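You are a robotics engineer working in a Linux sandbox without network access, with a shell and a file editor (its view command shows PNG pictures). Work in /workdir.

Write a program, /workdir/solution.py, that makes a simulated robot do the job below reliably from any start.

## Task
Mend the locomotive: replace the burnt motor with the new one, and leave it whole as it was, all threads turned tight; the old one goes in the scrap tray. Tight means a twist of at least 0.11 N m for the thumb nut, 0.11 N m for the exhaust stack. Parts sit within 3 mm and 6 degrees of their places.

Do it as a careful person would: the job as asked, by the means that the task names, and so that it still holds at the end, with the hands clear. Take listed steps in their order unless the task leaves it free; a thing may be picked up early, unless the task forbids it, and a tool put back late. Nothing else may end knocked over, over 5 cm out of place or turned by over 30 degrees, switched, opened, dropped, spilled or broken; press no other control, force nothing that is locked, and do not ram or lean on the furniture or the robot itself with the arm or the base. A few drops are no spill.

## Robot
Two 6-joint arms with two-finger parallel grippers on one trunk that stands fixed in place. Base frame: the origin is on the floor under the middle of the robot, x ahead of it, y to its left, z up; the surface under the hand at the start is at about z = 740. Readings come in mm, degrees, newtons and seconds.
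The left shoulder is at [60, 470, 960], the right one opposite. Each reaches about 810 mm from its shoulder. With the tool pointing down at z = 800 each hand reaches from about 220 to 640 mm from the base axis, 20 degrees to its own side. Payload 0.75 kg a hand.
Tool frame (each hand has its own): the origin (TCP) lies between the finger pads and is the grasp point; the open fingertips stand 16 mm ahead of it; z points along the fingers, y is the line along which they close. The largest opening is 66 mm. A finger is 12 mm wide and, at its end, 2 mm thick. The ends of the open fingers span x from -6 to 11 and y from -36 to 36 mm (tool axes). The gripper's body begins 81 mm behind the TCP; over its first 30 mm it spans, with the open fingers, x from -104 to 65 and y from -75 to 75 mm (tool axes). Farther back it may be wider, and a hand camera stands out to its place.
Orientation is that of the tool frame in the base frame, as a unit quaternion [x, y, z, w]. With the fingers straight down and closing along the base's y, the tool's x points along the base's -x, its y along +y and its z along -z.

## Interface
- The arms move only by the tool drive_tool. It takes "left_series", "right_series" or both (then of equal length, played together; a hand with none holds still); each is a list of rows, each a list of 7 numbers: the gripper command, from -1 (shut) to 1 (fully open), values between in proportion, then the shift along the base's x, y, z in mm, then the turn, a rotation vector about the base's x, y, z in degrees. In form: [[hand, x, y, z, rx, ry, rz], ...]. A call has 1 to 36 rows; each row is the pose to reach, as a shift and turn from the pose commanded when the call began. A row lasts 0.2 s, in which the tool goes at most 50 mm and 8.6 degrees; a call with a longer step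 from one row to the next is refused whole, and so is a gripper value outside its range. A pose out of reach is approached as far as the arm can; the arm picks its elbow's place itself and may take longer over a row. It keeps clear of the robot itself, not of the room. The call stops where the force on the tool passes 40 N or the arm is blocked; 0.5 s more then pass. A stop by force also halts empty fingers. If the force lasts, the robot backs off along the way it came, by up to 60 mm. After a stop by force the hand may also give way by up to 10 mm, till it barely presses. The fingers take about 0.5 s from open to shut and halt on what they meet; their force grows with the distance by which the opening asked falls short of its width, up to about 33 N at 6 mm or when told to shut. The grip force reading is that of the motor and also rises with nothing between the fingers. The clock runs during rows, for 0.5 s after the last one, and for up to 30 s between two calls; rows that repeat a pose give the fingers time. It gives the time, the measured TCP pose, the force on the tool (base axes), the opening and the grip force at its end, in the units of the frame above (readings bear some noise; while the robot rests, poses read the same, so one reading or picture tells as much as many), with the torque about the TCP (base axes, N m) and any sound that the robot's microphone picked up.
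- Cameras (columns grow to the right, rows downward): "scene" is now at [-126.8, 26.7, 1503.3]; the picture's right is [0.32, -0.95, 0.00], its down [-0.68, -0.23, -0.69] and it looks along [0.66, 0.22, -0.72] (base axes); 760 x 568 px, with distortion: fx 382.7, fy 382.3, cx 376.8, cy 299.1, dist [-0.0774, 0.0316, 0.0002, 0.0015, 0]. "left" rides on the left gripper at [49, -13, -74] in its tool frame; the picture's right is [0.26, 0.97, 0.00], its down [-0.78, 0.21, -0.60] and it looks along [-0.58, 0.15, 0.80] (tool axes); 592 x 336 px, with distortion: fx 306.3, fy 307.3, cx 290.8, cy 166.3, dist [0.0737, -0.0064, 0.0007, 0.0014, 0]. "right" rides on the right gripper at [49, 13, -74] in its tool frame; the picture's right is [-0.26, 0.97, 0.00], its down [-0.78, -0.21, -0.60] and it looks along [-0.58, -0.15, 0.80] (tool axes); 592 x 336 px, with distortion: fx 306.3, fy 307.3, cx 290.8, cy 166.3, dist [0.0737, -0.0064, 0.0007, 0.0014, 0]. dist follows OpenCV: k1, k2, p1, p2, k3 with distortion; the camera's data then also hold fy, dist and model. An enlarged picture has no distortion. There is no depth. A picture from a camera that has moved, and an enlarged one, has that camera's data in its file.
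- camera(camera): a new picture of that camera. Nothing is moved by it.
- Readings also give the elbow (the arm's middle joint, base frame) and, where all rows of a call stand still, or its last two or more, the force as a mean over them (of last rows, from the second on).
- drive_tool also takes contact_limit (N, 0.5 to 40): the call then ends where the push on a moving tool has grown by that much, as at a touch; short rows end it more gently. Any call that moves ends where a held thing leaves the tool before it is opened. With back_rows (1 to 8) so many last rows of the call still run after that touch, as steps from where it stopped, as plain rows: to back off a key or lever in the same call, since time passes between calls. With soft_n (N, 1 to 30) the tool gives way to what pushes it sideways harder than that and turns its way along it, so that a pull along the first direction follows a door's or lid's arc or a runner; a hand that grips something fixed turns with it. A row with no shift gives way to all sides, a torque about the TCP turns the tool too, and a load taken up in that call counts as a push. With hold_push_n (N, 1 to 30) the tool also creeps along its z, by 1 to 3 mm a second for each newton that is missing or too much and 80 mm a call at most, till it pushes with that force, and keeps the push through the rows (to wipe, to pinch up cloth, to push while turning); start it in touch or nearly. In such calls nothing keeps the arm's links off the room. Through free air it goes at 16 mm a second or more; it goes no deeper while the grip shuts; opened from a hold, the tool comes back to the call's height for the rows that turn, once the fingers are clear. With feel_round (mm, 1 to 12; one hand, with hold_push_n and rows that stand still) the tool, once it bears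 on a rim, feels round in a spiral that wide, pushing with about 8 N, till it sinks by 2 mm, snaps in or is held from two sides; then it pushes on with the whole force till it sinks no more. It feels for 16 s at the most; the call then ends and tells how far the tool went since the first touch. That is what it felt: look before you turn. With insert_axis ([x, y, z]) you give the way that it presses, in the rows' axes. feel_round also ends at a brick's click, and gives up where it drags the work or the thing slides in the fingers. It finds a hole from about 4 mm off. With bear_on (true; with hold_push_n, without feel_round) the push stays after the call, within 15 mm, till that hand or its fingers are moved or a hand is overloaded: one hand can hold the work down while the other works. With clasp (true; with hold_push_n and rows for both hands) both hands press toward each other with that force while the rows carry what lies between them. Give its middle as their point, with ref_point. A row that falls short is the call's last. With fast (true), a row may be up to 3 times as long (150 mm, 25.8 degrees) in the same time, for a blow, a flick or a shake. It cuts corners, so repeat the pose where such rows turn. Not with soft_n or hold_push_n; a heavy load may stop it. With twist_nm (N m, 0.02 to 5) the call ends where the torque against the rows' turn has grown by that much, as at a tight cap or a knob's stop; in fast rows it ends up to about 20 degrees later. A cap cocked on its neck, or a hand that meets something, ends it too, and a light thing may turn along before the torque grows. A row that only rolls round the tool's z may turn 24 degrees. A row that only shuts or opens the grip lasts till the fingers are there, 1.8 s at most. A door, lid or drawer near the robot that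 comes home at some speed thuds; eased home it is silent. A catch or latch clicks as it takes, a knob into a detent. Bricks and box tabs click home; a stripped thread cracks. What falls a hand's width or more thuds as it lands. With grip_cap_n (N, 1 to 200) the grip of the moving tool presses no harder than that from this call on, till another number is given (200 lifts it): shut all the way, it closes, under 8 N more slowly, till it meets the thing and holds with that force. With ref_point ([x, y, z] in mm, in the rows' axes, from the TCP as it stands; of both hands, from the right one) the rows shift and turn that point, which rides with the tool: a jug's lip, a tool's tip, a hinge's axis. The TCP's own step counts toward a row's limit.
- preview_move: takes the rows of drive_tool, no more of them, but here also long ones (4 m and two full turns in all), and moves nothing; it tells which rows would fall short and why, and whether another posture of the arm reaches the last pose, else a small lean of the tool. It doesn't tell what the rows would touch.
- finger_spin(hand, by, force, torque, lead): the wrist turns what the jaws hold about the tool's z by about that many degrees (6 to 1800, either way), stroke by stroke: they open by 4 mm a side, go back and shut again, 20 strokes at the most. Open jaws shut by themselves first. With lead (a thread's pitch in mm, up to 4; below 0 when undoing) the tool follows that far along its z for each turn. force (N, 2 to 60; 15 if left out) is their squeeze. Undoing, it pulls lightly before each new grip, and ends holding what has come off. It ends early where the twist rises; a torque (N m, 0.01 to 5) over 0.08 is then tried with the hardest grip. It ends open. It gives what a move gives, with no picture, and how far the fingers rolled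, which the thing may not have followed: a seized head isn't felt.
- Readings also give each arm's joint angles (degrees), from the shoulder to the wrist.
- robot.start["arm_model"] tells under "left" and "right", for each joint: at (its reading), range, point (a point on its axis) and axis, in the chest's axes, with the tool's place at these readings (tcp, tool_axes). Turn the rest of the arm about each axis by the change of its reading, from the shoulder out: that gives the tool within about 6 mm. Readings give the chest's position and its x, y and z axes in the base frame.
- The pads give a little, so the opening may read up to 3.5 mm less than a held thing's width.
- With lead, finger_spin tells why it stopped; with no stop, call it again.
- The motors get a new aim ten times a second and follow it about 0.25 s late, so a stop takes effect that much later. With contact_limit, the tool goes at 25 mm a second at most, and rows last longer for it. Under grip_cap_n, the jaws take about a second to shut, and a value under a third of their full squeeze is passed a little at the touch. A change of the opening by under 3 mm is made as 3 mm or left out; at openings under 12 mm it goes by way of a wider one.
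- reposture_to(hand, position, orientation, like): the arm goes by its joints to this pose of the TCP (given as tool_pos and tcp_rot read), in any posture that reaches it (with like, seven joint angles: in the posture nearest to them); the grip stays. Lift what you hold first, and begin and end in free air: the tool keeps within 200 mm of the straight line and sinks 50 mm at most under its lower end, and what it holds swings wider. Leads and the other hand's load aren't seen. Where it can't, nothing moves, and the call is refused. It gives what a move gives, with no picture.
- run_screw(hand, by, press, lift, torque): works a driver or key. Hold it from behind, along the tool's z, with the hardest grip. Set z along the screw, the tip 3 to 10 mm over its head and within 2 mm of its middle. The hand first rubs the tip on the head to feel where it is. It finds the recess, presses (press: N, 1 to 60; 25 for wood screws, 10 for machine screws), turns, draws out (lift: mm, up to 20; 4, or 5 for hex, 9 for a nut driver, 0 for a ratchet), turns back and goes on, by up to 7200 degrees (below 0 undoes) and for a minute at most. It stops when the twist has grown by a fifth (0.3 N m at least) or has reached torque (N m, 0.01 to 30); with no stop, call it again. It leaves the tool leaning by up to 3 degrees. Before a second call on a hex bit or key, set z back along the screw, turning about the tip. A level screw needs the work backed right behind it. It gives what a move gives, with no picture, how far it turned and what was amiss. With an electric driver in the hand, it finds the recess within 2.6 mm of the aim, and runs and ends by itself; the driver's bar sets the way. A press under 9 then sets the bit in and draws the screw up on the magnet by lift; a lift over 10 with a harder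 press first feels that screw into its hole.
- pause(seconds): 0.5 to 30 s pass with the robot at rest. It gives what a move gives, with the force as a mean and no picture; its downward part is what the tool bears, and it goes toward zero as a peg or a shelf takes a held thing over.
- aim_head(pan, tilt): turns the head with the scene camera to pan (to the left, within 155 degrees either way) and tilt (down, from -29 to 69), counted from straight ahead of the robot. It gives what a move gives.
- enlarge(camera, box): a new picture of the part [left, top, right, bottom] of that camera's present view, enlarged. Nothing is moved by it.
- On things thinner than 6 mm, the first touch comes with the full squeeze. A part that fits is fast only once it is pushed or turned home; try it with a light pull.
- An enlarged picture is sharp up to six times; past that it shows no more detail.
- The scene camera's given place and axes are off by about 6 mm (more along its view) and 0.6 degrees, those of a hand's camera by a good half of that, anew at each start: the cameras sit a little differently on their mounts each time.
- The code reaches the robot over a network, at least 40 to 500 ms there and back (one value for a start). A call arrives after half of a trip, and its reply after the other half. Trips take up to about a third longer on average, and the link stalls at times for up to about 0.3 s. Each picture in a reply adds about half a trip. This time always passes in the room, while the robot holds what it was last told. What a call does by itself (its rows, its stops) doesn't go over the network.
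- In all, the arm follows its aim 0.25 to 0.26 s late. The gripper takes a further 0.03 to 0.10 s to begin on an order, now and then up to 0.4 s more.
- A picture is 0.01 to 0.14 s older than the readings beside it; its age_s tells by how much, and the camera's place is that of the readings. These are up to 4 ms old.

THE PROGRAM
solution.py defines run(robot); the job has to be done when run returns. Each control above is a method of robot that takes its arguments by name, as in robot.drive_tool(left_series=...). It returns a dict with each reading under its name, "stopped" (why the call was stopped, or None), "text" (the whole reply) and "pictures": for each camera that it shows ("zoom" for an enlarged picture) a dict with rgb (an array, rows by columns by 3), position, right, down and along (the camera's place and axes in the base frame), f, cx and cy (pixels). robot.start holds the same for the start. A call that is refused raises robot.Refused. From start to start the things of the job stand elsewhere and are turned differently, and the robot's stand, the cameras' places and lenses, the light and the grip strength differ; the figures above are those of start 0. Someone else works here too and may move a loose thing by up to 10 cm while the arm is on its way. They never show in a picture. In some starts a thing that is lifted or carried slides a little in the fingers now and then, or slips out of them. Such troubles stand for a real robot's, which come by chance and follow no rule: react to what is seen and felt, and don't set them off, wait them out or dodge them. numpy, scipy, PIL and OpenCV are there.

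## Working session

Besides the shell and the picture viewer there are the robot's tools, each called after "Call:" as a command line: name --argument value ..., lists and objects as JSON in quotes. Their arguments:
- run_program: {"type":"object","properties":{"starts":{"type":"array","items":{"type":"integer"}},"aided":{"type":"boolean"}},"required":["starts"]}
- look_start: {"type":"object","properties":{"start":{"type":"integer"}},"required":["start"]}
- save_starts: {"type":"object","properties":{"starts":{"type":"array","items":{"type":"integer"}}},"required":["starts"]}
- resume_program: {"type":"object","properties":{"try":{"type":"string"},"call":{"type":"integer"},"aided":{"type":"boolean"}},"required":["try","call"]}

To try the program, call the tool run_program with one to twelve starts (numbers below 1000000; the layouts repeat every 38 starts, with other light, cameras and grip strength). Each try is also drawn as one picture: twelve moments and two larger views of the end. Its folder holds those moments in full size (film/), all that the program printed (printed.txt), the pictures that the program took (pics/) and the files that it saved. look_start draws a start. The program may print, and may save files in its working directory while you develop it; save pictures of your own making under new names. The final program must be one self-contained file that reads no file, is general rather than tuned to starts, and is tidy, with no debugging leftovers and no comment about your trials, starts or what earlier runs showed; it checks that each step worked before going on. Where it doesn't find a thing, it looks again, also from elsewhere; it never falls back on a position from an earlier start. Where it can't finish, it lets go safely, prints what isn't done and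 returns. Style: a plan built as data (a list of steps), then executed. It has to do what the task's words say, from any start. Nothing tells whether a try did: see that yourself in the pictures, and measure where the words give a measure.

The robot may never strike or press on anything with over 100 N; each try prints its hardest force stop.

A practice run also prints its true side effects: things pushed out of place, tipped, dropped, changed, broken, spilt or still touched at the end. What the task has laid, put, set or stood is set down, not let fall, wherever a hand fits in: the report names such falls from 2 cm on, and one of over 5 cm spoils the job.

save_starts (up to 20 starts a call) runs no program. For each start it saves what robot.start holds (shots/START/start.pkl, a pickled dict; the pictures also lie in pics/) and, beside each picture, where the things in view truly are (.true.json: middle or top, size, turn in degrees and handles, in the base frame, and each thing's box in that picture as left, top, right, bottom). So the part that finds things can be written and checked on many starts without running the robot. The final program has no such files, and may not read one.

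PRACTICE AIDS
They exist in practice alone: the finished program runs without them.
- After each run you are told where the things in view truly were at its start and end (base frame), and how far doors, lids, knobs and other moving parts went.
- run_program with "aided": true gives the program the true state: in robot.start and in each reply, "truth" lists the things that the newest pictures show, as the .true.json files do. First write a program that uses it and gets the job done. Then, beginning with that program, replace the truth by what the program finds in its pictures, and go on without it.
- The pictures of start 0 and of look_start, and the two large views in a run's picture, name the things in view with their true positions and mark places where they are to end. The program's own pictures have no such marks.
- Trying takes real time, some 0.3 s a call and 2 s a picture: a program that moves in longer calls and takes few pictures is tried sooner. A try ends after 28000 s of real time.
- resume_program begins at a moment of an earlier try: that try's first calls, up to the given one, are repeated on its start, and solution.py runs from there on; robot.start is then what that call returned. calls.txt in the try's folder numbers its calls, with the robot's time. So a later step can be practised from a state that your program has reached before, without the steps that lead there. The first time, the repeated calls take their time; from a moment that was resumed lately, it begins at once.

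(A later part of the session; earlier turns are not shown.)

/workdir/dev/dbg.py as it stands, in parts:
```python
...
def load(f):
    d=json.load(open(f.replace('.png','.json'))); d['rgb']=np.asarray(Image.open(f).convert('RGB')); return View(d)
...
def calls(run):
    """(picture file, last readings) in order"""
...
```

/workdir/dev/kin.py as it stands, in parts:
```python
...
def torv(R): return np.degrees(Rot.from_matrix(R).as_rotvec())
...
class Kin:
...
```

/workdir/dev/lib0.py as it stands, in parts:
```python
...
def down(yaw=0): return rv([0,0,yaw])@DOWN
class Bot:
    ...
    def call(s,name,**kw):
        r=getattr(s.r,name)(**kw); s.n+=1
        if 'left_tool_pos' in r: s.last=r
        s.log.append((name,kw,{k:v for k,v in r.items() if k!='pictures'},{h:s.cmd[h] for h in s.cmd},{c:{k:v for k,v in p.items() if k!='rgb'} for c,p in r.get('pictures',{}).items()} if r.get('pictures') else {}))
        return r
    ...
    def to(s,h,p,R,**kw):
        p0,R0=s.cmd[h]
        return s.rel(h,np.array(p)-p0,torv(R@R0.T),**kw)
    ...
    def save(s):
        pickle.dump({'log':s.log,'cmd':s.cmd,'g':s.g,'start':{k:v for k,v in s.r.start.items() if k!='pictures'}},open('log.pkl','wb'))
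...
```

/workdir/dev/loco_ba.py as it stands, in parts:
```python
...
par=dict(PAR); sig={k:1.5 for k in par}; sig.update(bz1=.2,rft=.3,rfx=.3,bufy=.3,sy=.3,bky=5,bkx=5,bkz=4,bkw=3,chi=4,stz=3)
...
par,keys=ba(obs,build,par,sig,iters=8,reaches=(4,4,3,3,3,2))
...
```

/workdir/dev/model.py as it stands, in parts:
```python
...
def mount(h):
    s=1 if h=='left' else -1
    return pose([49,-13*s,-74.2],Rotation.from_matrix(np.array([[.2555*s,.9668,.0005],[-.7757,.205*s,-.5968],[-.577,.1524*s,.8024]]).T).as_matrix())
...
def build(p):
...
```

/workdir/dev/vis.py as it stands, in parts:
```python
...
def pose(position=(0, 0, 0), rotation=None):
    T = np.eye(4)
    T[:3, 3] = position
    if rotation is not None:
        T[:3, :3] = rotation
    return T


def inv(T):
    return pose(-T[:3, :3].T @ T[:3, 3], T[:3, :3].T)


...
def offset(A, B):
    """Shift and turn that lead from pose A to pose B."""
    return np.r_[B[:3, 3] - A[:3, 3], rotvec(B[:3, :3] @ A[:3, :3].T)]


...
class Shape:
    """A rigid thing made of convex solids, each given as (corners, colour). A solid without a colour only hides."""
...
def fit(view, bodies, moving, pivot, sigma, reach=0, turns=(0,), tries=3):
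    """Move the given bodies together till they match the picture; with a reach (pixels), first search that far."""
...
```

```bash
cd /workdir/dev; cat model.py; cat lib0.py; cat kin.py; cat dbg.py; cat ba.py; cat mont.py; cat crop.py
```

```text
from vis import *
GREY,WOOD,BEECH,SLEEPER,BRASS,BLACK,RED,GREEN,WHITE,GLASS=(135,132,130),(170,130,90),(175,135,85),(70,52,45),(215,170,60),(45,43,45),(160,50,45),(55,105,60),(200,192,188),(45,45,50)
def mount(h):
    s=1 if h=='left' else -1
    return pose([49,-13*s,-74.2],Rotation.from_matrix(np.array([[.2555*s,.9668,.0005],[-.7757,.205*s,-.5968],[-.577,.1524*s,.8024]]).T).as_matrix())
def finger(s):
    w=np.array([(9.4,-.1,16.2),(9.4,1.6,16.2),(-.5,-.1,15.7),(-.5,1.6,15.7),(15.2,4.55,-30),(18.6,21.9,-30),(-16.8,4.4,-30),(-16.8,21.9,-30)])
    w2=np.array([(15.2,4,-30.1),(19,23,-30.1),(-17,4,-30.1),(-17,23,-30.1),(-32,7.5,-70),(-32,45,-70),(26,5,-70),(26,45,-70)])
    kn=drum(12,(4,46),(15,-46),12)[:,[0,2,1]]
    return [(w*[1,s,1],(35,32,30)),(w2*[1,s,1],None),(kn*[1,s,1],None)]
def pm(a): return (-a,a)
def span(c,h): return (c-h,c+h)
PAR=dict(slx=35,slw=4.75,slp=29,slz=755,rx=17.5,rw=1.6,ry=125,rz=760,chy=72,chw=9,chx=44.5,chi=29,chz=780,sty0=108.5,sty1=111,stx=39,stz=771,
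  dx=41,dy=105,dz=791,vx=39,vz=782,bx=41,by=108,bz=766,bufx=11,bufy=114,bufz0=781,bufz1=791,axy=35.5,axw=6,axx=40,axz0=780,axz1=788,
  bw=25,bf=-99,br=44,bz1=856,lv0=1.5,lv1=27.5,lvp=44,lvz=840.3,lvd=3.4,hy=0.7,hz0=813,hz1=820,gx=19,gz0=801,gz1=848,
  cx=38,c0=47,c1=98,cz=889,rfx=41,rf0=45,rf1=99.5,rfz=890.5,rft=898,rfh=1.5,lip=37,lipx=25,lipz=858,wy=18,wz0=852,wz1=881,wb=1.8,py=10,pz0=823.5,pz1=836.5,
  fw0=5,fw1=31,fz0=862,fz1=882,sr=8,sR=9.5,sz=886,sy=-86,bky=185,bkx=5,bkw=18,bkz=770)
def build(p):
    g=type('P',(),p); o={}
    B=[(box((-1000,1000),(-1000,1000),(700,740)),WOOD),(box((-190,120),pm(380),(740,752)),GREY)]
    B+=[(box(pm(g.slx),span(i*g.slp,g.slw),(752,g.slz)),SLEEPER) for i in range(-4,5)]
    for s in (-1,1):
        B+=[(box(span(s*g.rx,g.rw),pm(g.ry),(g.slz,g.rz)),BRASS),(box(pm(g.stx),(s*g.sty0,s*g.sty1),(752,g.stz)),BEECH)]
        B+=[(box((t*g.chi,t*g.chx),span(s*g.chy,g.chw),(752,g.chz)),BEECH) for t in (-1,1)]
    B+=[(box(span(g.bkx,g.bkw),span(g.bky,g.bkw),(752,g.bkz)),BEECH)]
    o['board']=B
    C=[(box(pm(g.dx),pm(g.dy),(g.dz,794)),BLACK),(box(pm(g.vx),pm(g.dy),(g.vz,g.dz)),BLACK),(box(pm(27),pm(g.dy),(766,g.vz)),BLACK)]
    for s in (-1,1):
        C+=[(box(pm(g.bx),(s*g.dy,s*g.by),(g.bz,794)),RED),(box(pm(g.bufx),(s*g.by,s*g.bufy),(g.bufz0,g.bufz1)),BLACK)]
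        C+=[(box(pm(g.axx),span(s*g.axy,g.axw),(g.axz0,g.axz1)),BRASS)]
    o['chassis']=C
    N=[(box(pm(g.bw),(g.bf,g.br),(794,g.bz1)),GREEN),(box(pm(g.gx),(g.bf-.8,g.bf),(g.gz0,g.gz1)),(110,80,35))]
    for i in range(3):
        N+=[(box(pm(g.bw+1),span(g.hy-i*g.lvp,1.25),(g.hz0,g.hz1)),BRASS)]
    o['bonnet']=N
    cy=(g.c0+g.c1)/2
    t=np.linspace(-1,1,11); arc=g.rft-(g.rft-g.rfz)*t**2
    roof=np.array([(g.rfx*a,y,z) for y in (g.rf0,g.rf1) for a,z in list(zip(t,arc))+[(-1,g.rfz-g.rfh),(1,g.rfz-g.rfh)]])
    K=[(box(pm(g.cx),(g.c0,g.c1),(794,g.cz)),GREEN),(roof,WHITE),(box(pm(g.lipx),(g.lip,g.c0),(856.2,g.lipz)),GREEN),
       (box(pm(g.cx+.3),span(cy,g.wy),(g.wz0,g.wz1)),BRASS),(box(pm(g.cx+.5),span(cy,g.wy-g.wb),(g.wz0+g.wb,g.wz1-g.wb)),GLASS),(box(pm(g.cx+.4),span(cy,g.py),(g.pz0,g.pz1)),(200,110,70))]
    for s in (-1,1):
        K+=[(box((s*g.fw0,s*g.fw1),(g.c0-.3,g.c1+.3),(g.fz0,g.fz1)),BRASS),(box((s*(g.fw0+g.wb),s*(g.fw1-g.wb)),(g.c0-.5,g.c1+.5),(g.fz0+g.wb,g.fz1-g.wb)),GLASS)]
    o['cab']=K
    o['stack']=[(drum(g.sr,(856,g.sz),(0,g.sy)),(30,30,30)),(drum(g.sR,(g.sz,889),(0,g.sy)),BRASS),(drum(g.si if 'si' in p else 7,(888,889.1),(0,g.sy)),BLACK)]
    o['fp']=finger(1); o['fm']=finger(-1)
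    o['bg']=[(box((-900,900),(-900,900),(200,210)),(400,400,400))]
    return o
PAR['si']=7
import numpy as np, pickle, math
from scipy.spatial.transform import Rotation as Rot
def rv(v): return Rot.from_rotvec(np.radians(v)).as_matrix()
def torv(R): return np.degrees(Rot.from_matrix(R).as_rotvec())
DOWN=np.diag([-1.,1.,-1.])
def down(yaw=0): return rv([0,0,yaw])@DOWN
class Bot:
    def __init__(s, robot, cmd=None):
        s.r=robot; s.last=robot.start; s.log=[]
        s.cmd={h:s.pose(h) for h in ('left','right')}
        if cmd: s.cmd.update(cmd)
        s.g={'left':1,'right':1}
        s.n=0
    def pose(s,h):
        return np.array(s.last[h+'_tool_pos']), Rot.from_quat(s.last[h+'_tcp_rot']).as_matrix()
    def call(s,name,**kw):
        r=getattr(s.r,name)(**kw); s.n+=1
        if 'left_tool_pos' in r: s.last=r
        s.log.append((name,kw,{k:v for k,v in r.items() if k!='pictures'},{h:s.cmd[h] for h in s.cmd},{c:{k:v for k,v in p.items() if k!='rgb'} for c,p in r.get('pictures',{}).items()} if r.get('pictures') else {}))
        return r
    def rel(s,h,d,w=(0,0,0),g=None,step=30,astep=7,hold=0,**kw):
        d=np.array(d,float); w=np.array(w,float)
        if g is not None: s.g[h]=g
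        n=max(1,math.ceil(np.linalg.norm(d)/step),math.ceil(np.linalg.norm(w)/astep))
        rows=[[s.g[h],*(d*i/n),*(w*i/n)] for i in range(1,n+1)]
        rows+= [rows[-1]]*hold
        p,R=s.cmd[h]; s.cmd[h]=(p+d,rv(w)@R)
        return s.call('drive_tool',**{h+'_series':[[float(x) for x in r] for r in rows]},**kw)
    def to(s,h,p,R,**kw):
        p0,R0=s.cmd[h]
        return s.rel(h,np.array(p)-p0,torv(R@R0.T),**kw)
    def show(s,h,tag=''):
        p,R=s.pose(h); pc,Rc=s.cmd[h]; r=s.last
        print(tag,'t',r['time'],'pos',p,'err',np.round(p-pc,1),np.round(torv(R@Rc.T),2),'F',r[h+'_contact_force'],'M',r[h+'_moment'],'gap',r[h+'_finger_gap'],r[h+'_grasp_force'],'q',r[h+'_joint angles'],r['stopped'])
    def save(s):
        pickle.dump({'log':s.log,'cmd':s.cmd,'g':s.g,'start':{k:v for k,v in s.r.start.items() if k!='pictures'}},open('log.pkl','wb'))
def truth(r):
    return {t['name']:t for t in r.get('truth',[]) if 'centre' in t}
import numpy as np
from scipy.spatial.transform import Rotation as Rot
def rv(v): return Rot.from_rotvec(np.radians(v)).as_matrix()
def torv(R): return np.degrees(Rot.from_matrix(R).as_rotvec())
J=[0,1,3,4,5,6]
class Kin:
    def __init__(s,m,chest=(0,0,960)):
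        s.at=np.array(m['at'])[J]; s.pt=np.array(m['point'])[J]+chest; s.ax=np.array(m['axis'])[J]
        s.ax/=np.linalg.norm(s.ax,axis=1)[:,None]
        s.tcp=np.array(m['tcp'])+chest; s.R=Rot.from_matrix(np.array(m['tool_axes']).T).as_matrix()
    def fk(s,q,jac=False):
        R=np.eye(3); t=np.zeros(3); A=[];P=[]
        for i in range(6):
            A.append(R@s.ax[i]); P.append(R@s.pt[i]+t)
            Ri=rv(s.ax[i]*(q[i]-s.at[i])); t=t+R@(s.pt[i]-Ri@s.pt[i]); R=R@Ri
        p=R@s.tcp+t
        if not jac: return p,R@s.R
        A=np.array(A);P=np.array(P)
        return p,R@s.R,np.vstack([np.cross(A,p-P).T*np.pi/180,A.T])
    def ik(s,p,R,q):
        q=np.array(q,float)
        for i in range(30):
            p1,R1,Jm=s.fk(q,True); e=np.r_[p-p1,torv(R@R1.T)]
            dq=np.linalg.solve(Jm.T@Jm+1e-4*np.eye(6),Jm.T@e); q+=dq*min(1,15/np.abs(dq).max())
            if np.abs(dq).max()<1e-4: break
        return q
import json, pickle, cv2, numpy as np
from PIL import Image
from vis import *
from mont import mont
np.set_printoptions(precision=2,suppress=True,linewidth=200)
def load(f):
    d=json.load(open(f.replace('.png','.json'))); d['rgb']=np.asarray(Image.open(f).convert('RGB')); return View(d)
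def draw(view,bodies,wanted,k=2,gamma=0.7,text=''):
    im=cv2.resize((255*(view.rgb/255.)**gamma).astype('uint8'),None,fx=k,fy=k,interpolation=cv2.INTER_CUBIC)
    P,n,s,_=outline(view,bodies,wanted,3)
    if len(P):
        u=view.project(P); g,q=search_edges(view,u,n,s,2)
        for a,gg,qq in zip(u,g,q):
            c=(0,255,255) if qq>0.3 and abs(gg)<0.8 else (255,0,255)
            cv2.circle(im,tuple(np.round(((a+.5)*k-.5)*8).astype(int)),6,c,-1,cv2.LINE_AA,3)
    cv2.putText(im,text,(40,22),0,0.7,(255,255,0),2)
    return im
def calls(run):
    """(picture file, last readings) in order"""
    import glob
    d=pickle.load(open(run+'/log.pkl','rb'))
    files=sorted(f for f in glob.glob(run+'/pics/*.png') if '/000_' not in f)
    out=[]; last=d['start']
    for name,kw,r,cmd,pics in d['log']:
        if 'left_tool_pos' in r: last=r
        if pics: out.append((kw['camera'],last,r))
    files=files[-len(out):] if out else []
    return [(f,)+o for f,o in zip(files,out)]
from dbg import *
def ba(obs, build, par, sig, iters=6, reaches=(4,3,3,2,2,2), verbose=True, edge_sigma=1.5):
    """obs: list of dict(view, bodies=[(name,T)], groups=[(list of body idx, pivot, sigma, key)]). Bodies in a group share a free pose per key."""
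    names=[k for k in par if sig.get(k,0)>0]; p0=dict(par); par=dict(par)
    keys={}
    for o in obs:
        for g in o['groups']: keys.setdefault(g[3],dict(i=len(keys),x=np.zeros(6),pivot=np.array(g[1],float),sigma=np.array(g[2],float)))
    N=len(names)+6*len(keys)
    for it in range(iters):
        spec=build(par); shapes={k:Shape(v) for k,v in spec.items()}
        dV={k:[] for k in spec}
        for n in names:
            s2=build({**par,n:par[n]+0.01})
            for k in spec: dV[k].append((np.vstack([a for a,_ in s2[k]])-shapes[k].corners)/0.01)
        dV={k:np.array(v) for k,v in dV.items()}
        H=np.zeros((N,N)); b=np.zeros(N); tot=[]
        for o in obs:
            v=o['view']; Ts=[T for _,T in o['bodies']]
            for idx,_,_,key in o['groups']:
                for i in idx: Ts[i]=twist(keys[key]['x'],keys[key]['pivot'])@Ts[i]
            bodies=[(shapes[n],T) for (n,_),T in zip(o['bodies'],Ts)]; o['fitted']=bodies
            for idx,_,_,key in o['groups']:
                K=keys[key]
                P,n,s,meta=outline(v,bodies,idx,3)
                if len(P)<5: continue
                u=v.project(P); reach=reaches[min(it,len(reaches)-1)]; g,q=search_edges(v,u,n,s,reach)
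                J=np.zeros((len(P),N)); c=len(names)+6*K['i']
                J[:,c:c+6]=jacobian(v,P,n,K['pivot']+K['x'][:3])
                G=np.stack([((v.project(P+0.02*e)-u)*n).sum(1)/0.02 for e in np.eye(3)],1)
                for i in idx:
                    m=meta[:,0]==i
                    if not m.any() or not names: continue
                    nm=o['bodies'][i][0]; E=shapes[nm].edges[meta[m,1].astype(int)]; t=meta[m,2][None,:,None]
                    d=dV[nm][:,E[:,0]]*(1-t)+dV[nm][:,E[:,1]]*t
                    J[m,:len(names)]=np.einsum('pnc,nc->np',d,G[m]@Ts[i][:3,:3])
                w=q/(1+(g/(reach/2))**2)**2/edge_sigma**2*o.get('w',1)
                H+=(J.T*w)@J; b+=(J.T*w)@g; tot.append((q*np.exp(-.5*(g/.8)**2)).mean()); o['score']=tot[-1]
        for i,n in enumerate(names): H[i,i]+=1/sig[n]**2; b[i]-=(par[n]-p0[n])/sig[n]**2
        for K in keys.values():
            c=len(names)+6*K['i']; H[range(c,c+6),range(c,c+6)]+=1/K['sigma']**2; b[c:c+6]-=K['x']/K['sigma']**2
        dx=np.linalg.solve(H,b); sd=np.sqrt(np.diag(np.linalg.inv(H)))
        for i,n in enumerate(names): par[n]+=dx[i]
        for K in keys.values():
            c=len(names)+6*K['i']; d=dx[c:c+6]; K['x']=np.r_[K['x'][:3]+d[:3],rotvec(rot(d[3:])@rot(K['x'][3:]))]
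        if verbose: print(it,'score',np.round(np.mean(tot),3),flush=True)
    if verbose: print(', '.join(f'{n}={par[n]:.2f}(±{sd[i]:.2f})' for i,n in enumerate(names)))
    return par,keys
import sys
from PIL import Image, ImageDraw
def mont(files,out='/tmp/m.png',cols=3,w=592):
    ims=[Image.open(f).convert('RGB') if isinstance(f,str) else Image.fromarray(f) for f in files]
    ims=[im.resize((w,round(im.height*w/im.width)),Image.LANCZOS) if im.width!=w else im for im in ims]
    h=max(im.height for im in ims); rows=(len(ims)+cols-1)//cols
    W=Image.new('RGB',(min(cols,len(ims))*w,rows*h))
    for i,im in enumerate(ims):
        ImageDraw.Draw(im).text((3,3),files[i].split('/')[-1] if isinstance(files[i],str) else str(i),fill=(255,255,0))
        W.paste(im,((i%cols)*w,(i//cols)*h))
    W.save(out)
if __name__=='__main__':
    mont(sys.argv[3:],cols=int(sys.argv[1]),w=int(sys.argv[2]))
import sys
from PIL import Image, ImageDraw
import numpy as np
def crop(f,box,k,out='/tmp/c.png',grid=20,gamma=1.0):
    im=Image.open(f).convert('RGB').crop(box); im=im.resize((im.width*k,im.height*k),Image.BICUBIC)
    if gamma!=1: im=Image.fromarray((255*(np.asarray(im)/255.)**gamma).astype('uint8'))
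    d=ImageDraw.Draw(im)
    for x in range(-(-box[0]//grid)*grid,box[2],grid):
        X=(x-box[0]+.5)*k; d.text((X+2,0),str(x),fill=(255,255,0))
        for y in range(-(-box[1]//grid)*grid,box[3],grid):
            Y=(y-box[1]+.5)*k; d.ellipse((X-1,Y-1,X+1,Y+1),fill=(0,255,255))
    for y in range(-(-box[1]//grid)*grid,box[3],grid):
        d.text((0,(y-box[1]+.5)*k),str(y),fill=(255,255,0))
    im.save(out)
if __name__=='__main__':
    crop(sys.argv[1],[int(x) for x in sys.argv[2].split(',')],int(sys.argv[3]),sys.argv[4],gamma=float(sys.argv[5]) if len(sys.argv)>5 else 1)
```

View /workdir/start0/pics/000_scene.png

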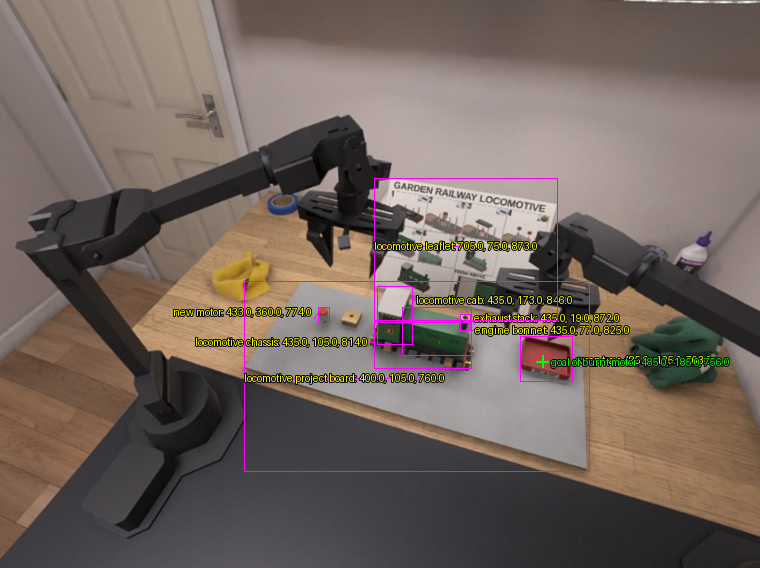

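```bash
cd /workdir; cat dev/fing_ba.py; cat dev/loco_ba.py; python3 -c "
import pickle
p=pickle.load(open('dev/par.pkl','rb')); print({k:round(float(v),2) for k,v in p.items()})
s=pickle.load(open('shots/11/start.pkl','rb')); print(s.keys()); print(s['arm_model']['left'])
"; cat shots/11/pics/000_scene.true.json | python3 -c "
import json,sys
d=json.load(sys.stdin)
for t in (d if isinstance(d,list) else d.get('things',d)): print(t)
"; ls runs
```

```text
import sys; sys.path.insert(0,'/workdir/dev')
from ba import *
def mount(h):
    s=1 if h=='left' else -1
    return pose([49,-13*s,-74.2],Rotation.from_matrix(np.array([[.2555*s,.9668,.0005],[-.7757,.205*s,-.5968],[-.577,.1524*s,.8024]]).T).as_matrix())
def build(p):
    out={}
    for nm,s in (('fp',1),('fm',-1)):
        y0=p['y0']
        w=np.array([(p['xa'],y0,p['za']),(p['xa'],y0+p['t'],p['za']),(p['xb'],y0,p['zb']),(p['xb'],y0+p['t'],p['zb']),(p['xf'],p['yi'],-30),(p['xo'],p['T'],-30),(p['xr'],p['yr'],-30),(p['xr'],p['T'],-30)])
        w2=np.array([(p['xf'],4,-30.1),(p['xo'],p['T'],-30.1),(p['xr'],3,-30.1),(p['xr'],p['T'],-30.1),(-20,5,-70),(-20,45,-70),(26,5,-70),(26,45,-70)])
        kn=drum(12,(4,46),(15,-46))[:,[0,2,1]]
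        out[nm]=[(w*[1,s,1],(35,32,30)),(w2*[1,s,1],None),(kn*[1,s,1],None)]
    out['bg']=[(box((-900,900),(-900,900),(200,210)),(400,400,400))]
    return out
par=dict(xa=9.3,za=16,xb=-.6,zb=16,t=1.39,xf=19,xo=18.6,T=22,xr=-10.5,y0=0,yi=3.5,yr=2)
sig=dict(xa=3,za=3,xb=3,zb=3,t=1,xf=3,xo=3,T=3,xr=3,y0=.5,yi=2,yr=2)
obs=[]
shapes={k:Shape(v) for k,v in build(par).items()}
def add(f,cam,gap,key,init):
    v=load(f); v.pose=mount(cam)
    B=[('fp',pose([0,gap/2,0])),('fm',pose([0,-gap/2,0])),('bg',pose())]
    if key not in init:
        F=fit(v,[(shapes[n],T) for n,T in B],[0,1],(0,0,0),[3,3,3,.3,.3,.3],reach=30); init[key]=F.x
    obs.append(dict(view=v,bodies=[(n,twist(init[key],np.zeros(3))@T if n!='bg' else T) for n,T in B],groups=[([0,1],(0,0,0),[30,30,30,.3,.3,.3],key)]))
init={}
for run in ('runs/005_start6','runs/005_start12','runs/005_start18'):
    for f,cam,last,r in calls(run): add(f,cam,last[cam+'_finger_gap'],(run,cam),init)
n1=len(obs)
for s in range(20):
    if s in (6,12,18): continue
    for cam in ('left','right'): add(f'shots/{s}/pics/000_{cam}.png',cam,66.05,(s,cam),init)
sig['za']=0.01;sig['xa']=0.01
par,keys=ba(obs,build,par,sig,iters=9,reaches=(8,8,6,4,3,2))
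X=[]
for k,K in keys.items():
    x=offset(np.eye(4),twist(K['x'],np.zeros(3))@twist(init[k],np.zeros(3))); X.append(x)
    if isinstance(k[0],str): print(k,x)
X=np.array(X); print('mean',X.mean(0),X[::2].mean(0),X[1::2].mean(0),'sd',X.std(0),'max',np.abs(X-X.mean(0)).max(0)); print(np.array([o['score'] for o in obs]))
mont([draw(o['view'],o['fitted'],[0,1]) for o in [obs[i] for i in (0,3,4,6,7,9)]],cols=2,w=900)
import sys; sys.path.insert(0,'/workdir/dev')
from ba import *; from model import *
import time
par=dict(PAR); sig={k:1.5 for k in par}; sig.update(bz1=.2,rft=.3,rfx=.3,bufy=.3,sy=.3,bky=5,bkx=5,bkz=4,bkw=3,chi=4,stz=3)
shapes={k:Shape(v) for k,v in build(par).items()}
obs=[]; mounts={}
def add(f,cam,last,C,run):
    v=load(f); W=pose([C[0],C[1],0]); B=[(n,W) for n in ('board','chassis','bonnet','cab','stack')]
    if cam!='scene':
        if (run,cam) not in mounts:
            v0=load(f); v0.pose=mount(cam); gap=last[cam+'_finger_gap']
            F=fit(v0,[(shapes['fp'],pose([0,gap/2,0])),(shapes['fm'],pose([0,-gap/2,0])),(shapes['bg'],pose())],[0,1],(0,0,0),[3,3,3,.3,.3,.3],reach=30)
            mounts[run,cam]=inv(F.motion)@mount(cam); print('mount',F.x,F.score)
        Tt=v.pose@inv(mount(cam)); v.pose=Tt@mounts[run,cam]; gap=last[cam+'_finger_gap']
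        B+=[('fp',Tt@pose([0,gap/2,0])),('fm',Tt@pose([0,-gap/2,0]))]; piv=Tt[:3,3]; sg=[6,6,6,3,3,3]
        t=time.time(); F=fit(v,[(shapes[n],T) for n,T in B],list(range(5)),piv,sg,reach=45,turns=(-4,-2,0,2,4),tries=5)
        print(f[-14:],'tcp',piv,'true-read',-F.x,round(F.score,2),F.count,round(time.time()-t,1))
    else:
        piv=v.pose[:3,3]; sg=[6,6,6,.6,.6,.6]
        F=fit(v,[(shapes[n],T) for n,T in B],list(range(5)),piv,sg,reach=70,turns=(-1,0,1),tries=5); print(f[-14:],-F.x,round(F.score,2),F.count)
    B=[(n,F.motion@T if i<5 else T) for i,(n,T) in enumerate(B)]
    obs.append(dict(view=v,bodies=B,groups=[(list(range(5)),piv,sg,f)],x0=F.x))
add('runs/002_start0/pics/008_zoom.png','scene',None,(435,105),0)
for f,cam,last,r in calls('runs/004_start11'): add(f,cam,last,(385,55),'a')
par,keys=ba(obs,build,par,sig,iters=8,reaches=(4,4,3,3,3,2))
pickle.dump(par,open('dev/par.pkl','wb'))
print(np.array([o['score'] for o in obs]))
for o,K in zip(obs,keys.values()): print(-o['x0']-K['x'])
mont([draw(o['view'],o['fitted'],list(range(5))) for o in [obs[i] for i in (0,4,6,8,14,16)]],cols=2,w=950)
{'slx': 35.92, 'slw': 5.14, 'slp': 29.09, 'slz': 755.23, 'rx': 17.54, 'rw': 2.07, 'ry': 125.28, 'rz': 760.01, 'chy': 72.78, 'chw': 8.96, 'chx': 45.9, 'chi': 29.8, 'chz': 779.08, 'sty0': 108.09, 'sty1': 110.9, 'stx': 39.59, 'stz': 770.93, 'dx': 42.27, 'dy': 104.32, 'dz': 792.04, 'vx': 38.89, 'vz': 782.33, 'bx': 41.63, 'by': 107.55, 'bz': 766.83, 'bufx': 11.8, 'bufy': 114.22, 'bufz0': 781.45, 'bufz1': 790.68, 'axy': 35.5, 'axw': 6.34, 'axx': 38.76, 'axz0': 778.91, 'axz1': 788.0, 'bw': 26.13, 'bf': -100.27, 'br': 43.92, 'bz1': 855.94, 'lv0': 1.5, 'lv1': 27.5, 'lvp': 44.18, 'lvz': 840.3, 'lvd': 3.4, 'hy': 0.1, 'hz0': 813.57, 'hz1': 820.62, 'gx': 20.13, 'gz0': 801.78, 'gz1': 848.44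, 'cx': 39.16, 'c0': 47.28, 'c1': 97.4, 'cz': 889.0, 'rfx': 41.3, 'rf0': 45.15, 'rf1': 99.48, 'rfz': 890.09, 'rft': 898.2, 'rfh': 1.99, 'lip': 36.41, 'lipx': 27.95, 'lipz': 859.1, 'wy': 18.28, 'wz0': 851.62, 'wz1': 881.3, 'wb': 1.85, 'py': 10.12, 'pz0': 823.47, 'pz1': 836.73, 'fw0': 5.79, 'fw1': 30.4, 'fz0': 863.51, 'fz1': 883.35, 'sr': 7.9, 'sR': 9.59, 'sz': 886.1, 'sy': -86.3, 'bky': 184.25, 'bkx': 3.98, 'bkw': 17.02, 'bkz': 772.12, 'si': 6.78}
dict_keys(['stopped', 'text', 'time', 'left_tool_pos', 'left_tcp_rot', 'left_contact_force', 'left_moment', 'left_finger_gap', 'left_grasp_force', 'left_joint angles', 'left_elbow', 'right_tool_pos', 'right_tcp_rot', 'right_contact_force', 'right_moment', 'right_finger_gap', 'right_grasp_force', 'right_joint angles', 'right_elbow', 'chest position', 'chest axes', 'head pan, tilt', 'pictures', 'arm_model'])
{'at': [49.27, 1.36, 0.0, 79.75, 0.04, 100.13, 49.11], 'range': [[-175.0, 175.0], [-104.0, 70.0], [0.0, 0.0], [2.0, 178.0], [-175.0, 175.0], [-105.0, 126.0], [-175.0, 175.0]], 'point': [[60.0, 470.0, -48.0], [60.0, 470.0, 0.0], [60.0, 470.0, 0.0], [103.5, 419.5, 298.5], [232.4, 269.8, 329.4], [296.9, 194.9, 344.9], [295.3, 196.5, 240.2]], 'axis': [[0.0, 0.0, -1.0], [0.7578, 0.6525, 0.0], [0.0, 0.0, 0.0], [0.7578, 0.6525, 0.0], [-0.6446, 0.7487, -0.1546], [0.7579, 0.6524, -0.0007], [0.0146, -0.0159, 0.9998]], 'slides': [False, False, False, False, False, False, False], 'tcp': [294.0, 198.1, 145.2], 'tool_axes': [[-0.9999, 0.002, 0.0139], [0.0022, 0.9999, 0.0159], [-0.0138, 0.0159, -0.9998]]}
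{'name': 'new motor', 'centre': [407.0, 303.0, 774.0], 'size': [24.0, 24.0, 45.0], 'yaw': -78.0, 'tilt': 0, 'foot_top_z': [752.0, 797.0], 'box': [308, 339, 319, 355]}
{'name': 'engine bonnet', 'centre': [385.0, 27.0, 825.0], 'size': [144.0, 52.0, 62.0], 'yaw': -90.0, 'tilt': 0, 'foot_top_z': [794.0, 856.0], 'box': [392, 342, 463, 389]}
{'name': 'locomotive cab', 'centre': [385.0, 123.0, 846.0], 'size': [63.0, 82.0, 104.0], 'yaw': -90.0, 'tilt': 0, 'foot_top_z': [794.0, 898.0], 'box': [365, 321, 401, 381]}
{'name': 'exhaust stack', 'centre': [385.0, -31.0, 872.0], 'size': [19.0, 19.0, 33.0], 'yaw': -90.0, 'tilt': 0, 'foot_top_z': [856.0, 889.0], 'box': [451, 348, 462, 364]}
{'name': 'scrap tray', 'top': [435.0, -235.0, 756.0], 'size': [100.0, 80.0], 'yaw': 90.0}
{'name': 'locomotive chassis', 'centre': [385.0, 55.0, 814.0], 'size': [228.0, 84.0, 108.0], 'yaw': -90.0, 'tilt': 0, 'foot_top_z': [760.0, 868.0], 'box': [363, 358, 464, 403]}
{'name': 'locomotive project board', 'centre': [350.0, 55.0, 760.0], 'size': [760.0, 310.0, 40.0], 'yaw': -90.0, 'tilt': 0, 'foot_top_z': [740.0, 780.0], 'box': [229, 317, 594, 492]}
{'name': 'scrap tray', 'centre': [435.0, -235.0, 763.0], 'size': [110.0, 90.0, 22.0], 'yaw': -90.0, 'tilt': 0, 'foot_top_z': [752.0, 774.0], 'box': [514, 362, 567, 407]}
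{'name': 'locomotive leaflet', 'centre': [644.0, 68.0, 873.0], 'size': [420.0, 193.0, 265.0], 'yaw': -96.0, 'tilt': 0, 'foot_top_z': [740.0, 1005.0], 'box': [340, 203, 506, 352]}
002_start0
003_start11
004_start11
005_start12
005_start18
005_start6
006_start5
006_start9
```

```bash
cd /workdir; cat > /tmp/a1.py <<'EOF'
import sys; sys.path.insert(0,'/workdir/dev')
from dbg import *; from model import *; from kin import Kin,J
par=pickle.load(open('dev/par.pkl','rb')); shapes={k:Shape(v) for k,v in build(par).items()}
for run in ('runs/006_start5','runs/006_start9'):
    d=pickle.load(open(run+'/log.pkl','rb')); T={t['name']:t for t in d['start']['truth'] if 'centre' in t}; C=T['locomotive chassis']['centre']; print(run,C)
    mounts={}
    for f,cam,last,r in calls(run):
        v=load(f); W=pose([C[0],C[1],0]); gap=last[cam+'_finger_gap']
        if cam not in mounts:
            v0=load(f); v0.pose=mount(cam)
            F=fit(v0,[(shapes['fp'],pose([0,gap/2,0])),(shapes['fm'],pose([0,-gap/2,0])),(shapes['bg'],pose())],[0,1],(0,0,0),[3,3,3,.3,.3,.3],reach=30)
            mounts[cam]=inv(F.motion)@mount(cam); print('mount',F.x,F.score)
        Tt=v.pose@inv(mount(cam)); v.pose=Tt@mounts[cam]
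        B=[(shapes[n],W) for n in ('board','chassis','bonnet','cab','stack')]+[(shapes['fp'],Tt@pose([0,gap/2,0])),(shapes['fm'],Tt@pose([0,-gap/2,0]))]
        F=fit(v,B,list(range(5)),Tt[:3,3],[6,6,6,3,3,3],reach=45,turns=(-4,-2,0,2,4),tries=5)
        k=Kin(d['start']['arm_model'][cam],np.array(d['start']['chest position']))
        q=k.ik(Tt[:3,3],Tt[:3,:3],np.array(last[cam+'_joint angles'])[J]); Tr=inv(F.motion)@Tt
        print(cam,Tt[:3,3],'true-read',offset(Tt,Tr),'dq',k.ik(Tr[:3,3],Tr[:3,:3],q)-q,round(F.score,2),F.count)
EOF
python3 /tmp/a1.py; grep -v truth runs/006_start5/printed.txt | cut -c1-170 | head -44
```

```text
runs/006_start5 [385.0, -45.0, 814.0]
mount [-1.33 -3.25  1.23  0.11  0.03  0.04] 0.8270389288022001
left [345.6    9.83 939.04] true-read [-0.19  1.    4.29 -1.79  1.87  0.35] dq [-0.97 -0.88  0.8   2.52 -0.43 -0.64] 0.52 870
left [341.67   3.97 928.2 ] true-read [-0.07  1.03  4.35 -1.73  1.88  0.38] dq [-0.96 -0.87  0.79  2.49 -0.39 -0.63] 0.53 914
left [346.79   7.09 928.34] true-read [-0.42  1.03  4.18 -1.81  1.85  0.37] dq [-0.94 -0.99  1.03  2.51 -0.58 -0.63] 0.54 903
left [341.08   5.91 938.81] true-read [-0.29  1.13  4.43 -1.76  1.86  0.33] dq [-0.96 -0.94  0.9   2.5  -0.46 -0.64] 0.55 913
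mount [-1.35 -2.16  1.62 -0.11  0.11  0.05] 0.7565097353276192
right [344.21 -99.85 941.49] true-read [ 0.49 -2.14  0.64  0.2   0.69  4.63] dq [-0.43 -0.1   0.05  0.53  0.35 -5.19] 0.6 751
right [342.56 -93.27 933.74] true-read [ 0.44 -1.93  0.66  0.23  0.71  4.62] dq [-0.4  -0.08  0.02  0.52  0.36 -5.14] 0.59 782
right [346.68 -96.64 934.07] true-read [ 0.48 -1.85  0.77  0.2   0.7   4.62] dq [-0.4  -0.06 -0.04  0.51  0.41 -5.14] 0.6 763
right [340.49 -96.48 941.33] true-read [ 0.41 -1.93  0.57  0.21  0.68  4.64] dq [-0.41 -0.08  0.03  0.53  0.35 -5.16] 0.58 793
runs/006_start9 [385.0, 5.0, 814.0]
mount [ 2.41  3.34  1.09 -0.04  0.34  0.08] 0.7986694754737571
left [346.13  60.86 940.26] true-read [ 1.9   3.3   2.46  0.98  0.4  -1.56] dq [-0.28  0.36 -1.07 -0.3   1.73 -1.81] 0.52 843
left [342.66  55.55 932.27] true-read [ 2.21  3.44  2.37  0.98  0.38 -1.56] dq [-0.3   0.37 -1.06 -0.32  1.71 -1.82] 0.5 912
left [346.96  57.31 931.6 ] true-read [ 2.26  3.37  2.41  0.97  0.4  -1.57] dq [-0.31  0.4  -1.12 -0.31  1.74 -1.84] 0.5 872
left [339.26  57.9  940.74] true-read [ 2.27  3.24  2.54  0.99  0.38 -1.56] dq [-0.3   0.42 -1.17 -0.32  1.78 -1.82] 0.53 880
mount [ 0.48  0.62 -1.69 -0.02  0.11  0.15] 0.757043128666834
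right [345.99 -50.03 941.54] true-read [-0.83  0.61  1.1   0.61 -0.24 -3.13] dq [ 0.03 -0.55  0.72  0.23 -0.81  3.13] 0.64 682
right [342.52 -44.12 931.07] true-read [-0.8   0.69  1.13  0.57 -0.29 -3.17] dq [ 0.05 -0.55  0.72  0.18 -0.83  3.19] 0.64 701
right [347.33 -46.48 931.19] true-read [-0.79  0.67  1.18  0.6  -0.28 -3.14] dq [ 0.04 -0.56  0.73  0.2  -0.83  3.15] 0.65 686
right [340.59 -46.8  941.75] true-read [-0.88  0.57  1.03  0.61 -0.2  -3.15] dq [ 0.03 -0.55  0.74  0.23 -0.82  3.14] 0.64 705
 t 1.6 pos [ 299.7 -298.7 1014.2] err [-0.3  1.3 -5.8] [-0.69  1.15  0.11] F [4.6, 4.6, 1.1] M [0.01, 0.06, -0.1] gap 66.0 0.1 q [35.5, -10.5, 0.0, 110.4, 0.1, 81.4, 35.3
time: 1.6
left_tool_pos: [341.9, 89.6, 1037.8]
left_tcp_rot: [0.003, 1.0, 0.01, -0.007]
left_contact_force: [1.8, -2.8, 0.9]
left_moment: [0.05, 0.05, 0.01]
left_finger_gap: 66.0
left_grasp_force: 0.0
left_joint angles: [53.5, 24.7, 0.0, 59.5, 0.0, 97.1, 53.1]
left_elbow: [166.9, 325.9, 1207.9]
righ
 t 3.4 pos [ 299.5  298.3 1014.5] err [-0.5 -1.7 -5.5] [ 0.57  0.92 -0.11] F [4.7, -3.8, 2.4] M [0.01, 0.12, 0.11] gap 66.0 0.1 q [35.6, -10.7, 0.0, 110.6, 0.1, 81.2, 35.
time: 3.4
left_tool_pos: [299.5, 298.3, 1014.5]
left_tcp_rot: [0.001, 1.0, 0.005, -0.008]
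left_contact_force: [4.7, -3.8, 2.4]
left_moment: [0.01, 0.12, 0.11]
left_finger_gap: 66.0
left_grasp_force: 0.1
left_joint angles: [35.6, -10.7, 0.0, 110.6, 0.1, 81.2, 35.4]
left_elbow: [62.1, 468.0, 1266.1]
r
left 0 [ 1  1 -1  1 -1  1] [58. 42. 46.  0. 91. 58.] lag [ 0.28 -0.46 -1.21  0.14  0.13  0.51] [-4.6, 7.5, -0.6] [0.09, -0.03, -0.12]
left 0 [-1 -1  1 -1  1 -1] [58. 42. 46.  0. 91. 58.] lag [-0.35 -2.31  0.15 -0.03 -0.   -0.46] [7.7, -15.1, 1.2] [-0.09, 0.11, 0.09]
left 0 [ 1 -1  1  1  1 -1] [58. 42. 46.  0. 91. 58.] lag [ 0.21 -2.2  -0.1   0.23  0.15 -0.36] [8.2, -12.6, 0.6] [-0.05, -0.02, 0.05]
left 0 [-1  1 -1 -1 -1  1] [58. 42. 46.  0. 91. 58.] lag [-0.27 -0.88 -0.49 -0.06 -0.28  0.41] [-8.1, 11.7, -4.2] [-0.1, 0.01, -0.1]
   after pause [-0.23 -0.78 -0.59 -0.08 -0.02  0.34]
left 1 [ 1  1 -1  1 -1  1] [ 61.  21. 106.   0.  53.  61.] lag [ 0.08 -0.36 -0.81  0.41 -0.36 -0.05] [-3.6, 6.8, 1.3] [0.08, -0.02, -0.14]
left 1 [-1 -1  1 -1  1 -1] [ 61.  21. 106.   0.  53.  61.] lag [-0.14 -1.57 -0.06 -0.44  0.13 -0.1 ] [2.3, -7.5, -2.8] [-0.1, -0.01, 0.14]
left 1 [ 1 -1  1  1  1 -1] [ 61.  21. 106.   0.  53.  61.] lag [ 0.15 -1.67  0.15  0.15 -0.12 -0.62] [4.1, -5.7, -1.7] [-0.1, -0.05, 0.07]
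left 1 [-1  1 -1 -1 -1  1] [ 61.  21. 106.   0.  53.  61.] lag [-0.37 -0.38 -0.89  0.01 -0.16 -0.04] [-2.6, 5.9, 1.0] [-0.02, 0.06, -0.07]
   after pause [-0.38 -0.44 -0.75  0.14 -0.19 -0.01]
left 2 [ 1  1 -1  1 -1  1] [51. 51. 32.  0. 97. 51.] lag [ 0.26  1.34 -4.69 -0.08  1.65  0.25] [-10.9, 13.1, -2.5] [-0.01, -0.06, -0.09]
left 2 [-1 -1  1 -1  1 -1] [51. 51. 32.  0. 97. 51.] lag [-0.45  0.02 -4.6   0.08  2.29 -0.33] [10.4, -13.6, 0.2] [-0.05, -0.04, 0.11]
left 2 [ 1 -1  1  1  1 -1] [51. 51. 32.  0. 97. 51.] lag [ 0.08  0.26 -4.79  0.25  2.22 -0.59] [11.2, -13.7, 0.3] [0.13, -0.03, 0.11]
left 2 [-1  1 -1 -1 -1  1] [51. 51. 32.  0. 97. 51.] lag [-0.38  1.83 -5.67 -0.09  2.13  0.3 ] [-9.9, 11.9, -2.7] [0.01, 0.09, -0.08]
   after pause [-0.33  1.76 -5.51 -0.16  2.14  0.34]
right 0 [ 1  1 -1  1 -1  1] [53. 24. 77.  0. 79. 53.] lag [ 0.3  -0.35 -1.12  0.06  0.07  0.29] [-5.5, -6.3, -1.4] [-0.1, 0.0, 0.08]
right 0 [-1 -1  1 -1  1 -1] [53. 24. 77.  0. 79. 53.] lag [-0.26 -1.99  0.05 -0.21 -0.07 -0.56] [5.8, 7.9, -0.9] [0.1, 0.05, -0.1]
right 0 [ 1 -1  1  1  1 -1] [53. 24. 77.  0. 79. 53.] lag [ 0.33 -1.84 -0.12  0.08  0.15 -0.38] [5.9, 9.1, 0.0] [0.02, -0.07, -0.07]
right 0 [-1  1 -1 -1 -1  1] [53. 24. 77.  0. 79. 53.] lag [-0.24 -0.69 -0.61 -0.15 -0.4   0.48] [-5.1, -6.3, -0.8] [0.02, 0.05, 0.06]
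   after pause [-0.18 -0.75 -0.46 -0.22 -0.4   0.44]
right 1 [ 1  1 -1  1 -1  1] [ 61.  21. 106.   0.  53.  61.] lag [ 0.23 -0.42 -0.69  0.08 -0.18  0.29] [-2.2, -4.4, 0.6] [0.0, -0.08, 0.12]
right 1 [-1 -1  1 -1  1 -1] [ 61.  21. 106.   0.  53.  61.] lag [-0.22 -1.51 -0.31 -0.19  0.43 -0.11] [2.3, 6.3, -3.3] [0.05, 0.04, -0.1]
```

```bash
cd /workdir; cat > solution.py <<'EOF'
import sys,os; sys.path.insert(0,'/workdir/dev')
from lib0 import *
from kin import Kin,J
np.set_printoptions(precision=2,suppress=True,linewidth=200)
def run(robot):
    b=Bot(robot)
    for h,s in (('right',-1),('left',1)):
        p=[300.,300.*s,1020.]
        r=b.call('reposture_to',hand=h,position=p,orientation=[0,1,0,0]); b.cmd[h]=(np.array(p),down())
    h,s='right',-1
    k=Kin(robot.start['arm_model'][h],np.array(robot.start['chest position']))
    S=np.array([60,470*s,960.]); u=np.array([np.cos(.3),np.sin(.3),0])
    f=open('out.txt','w')
    for z in (900,820):
      for R in [540,560,570,580,585,590,595,600,605,610,620,600,590,580,570,560,540]:
        p=np.array([60,470*s,z])+u*math.sqrt(R*R-(z+200-960)**2)
        d=p-b.cmd[h][0]
        t=b.call('preview_move',**{h+'_series':[[1,*map(float,d),0,0,0]]})['text']
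        r=b.to(h,p,down(),hold=2)
        pm,Rm=b.pose(h); w=pm-200*Rm[:,2]
        print(z,R,'wristR',round(np.linalg.norm(w-S),1),'err',pm-p,torv(Rm@down().T),np.array(r[h+'_joint angles'])[J],r['time'],r['stopped'],t[:110].replace('\n',' '),file=f)
    print(r['text'],file=f)
    b.save()
EOF
```

```text
(no output)
```

Call:
run_program --starts '[11]' --aided true

```text
start 11: the program ran to its end; ended at 68 s after 70 calls; force stops 0; side effects: none; picture: runs/007_start11/film.png
truly, at the start (base frame, mm): new motor middle [407.0, 303.0, 774.0], turned -78.0 degrees; engine bonnet middle [385.0, 27.0, 825.0], turned -90.0 degrees; locomotive cab middle [385.0, 123.0, 846.0], turned -90.0 degrees; exhaust stack middle [385.0, -31.0, 872.0], turned -90.0 degrees; scrap tray top [435.0, -235.0, 756.0], turned 90.0 degrees; locomotive chassis middle [385.0, 55.0, 814.0], turned -90.0 degrees; locomotive project board middle [350.0, 55.0, 760.0], turned -90.0 degrees; scrap tray middle [435.0, -235.0, 763.0], turned -90.0 degrees; locomotive leaflet middle [644.0, 68.0, 873.0], turned -96.0 degrees
truly, at the end (base frame, mm): new motor middle [407.0, 303.0, 774.0], turned -78.0 degrees; engine bonnet middle [385.0, 27.0, 825.0], turned -90.0 degrees; locomotive cab middle [385.0, 123.0, 846.0], turned -90.0 degrees; exhaust stack middle [385.0, -31.0, 872.0], turned -90.0 degrees; scrap tray top [435.0, -235.0, 756.0], turned 90.0 degrees; scrap tray middle [435.0, -235.0, 763.0], turned -90.0 degrees; green t-shirt middle [551.0, -547.0, 776.0], its own corners (two of the hem, then the upper outer ends) [[631.0, -550.0, 743.0], [556.0, -569.0, 741.0], [533.0, -447.0, 741.0], [611.0, -618.0, 743.0]], the middle of its top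 edge [458.0, -493.0, 742.0], 17% lying open; locomotive chassis middle [385.0, 55.0, 814.0], turned -90.0 degrees; locomotive project board middle [350.0, 55.0, 760.0], turned -90.0 degrees; small enamel tin middle [885.0, -525.0, 776.0], turned -90.0 degrees; locomotive leaflet middle [644.0, 68.0, 873.0], turned -96.0 degrees; glue bottle middle [875.0, -615.0, 827.0], turned -90.0 degrees; duster middle [480.0, 613.0, 757.0], its own corners [[500.0, 625.0, 741.0], [548.0, 683.0, 741.0], [475.0, 665.0, 743.0], [454.0, 510.0, 742.0]], 33% lying open
```

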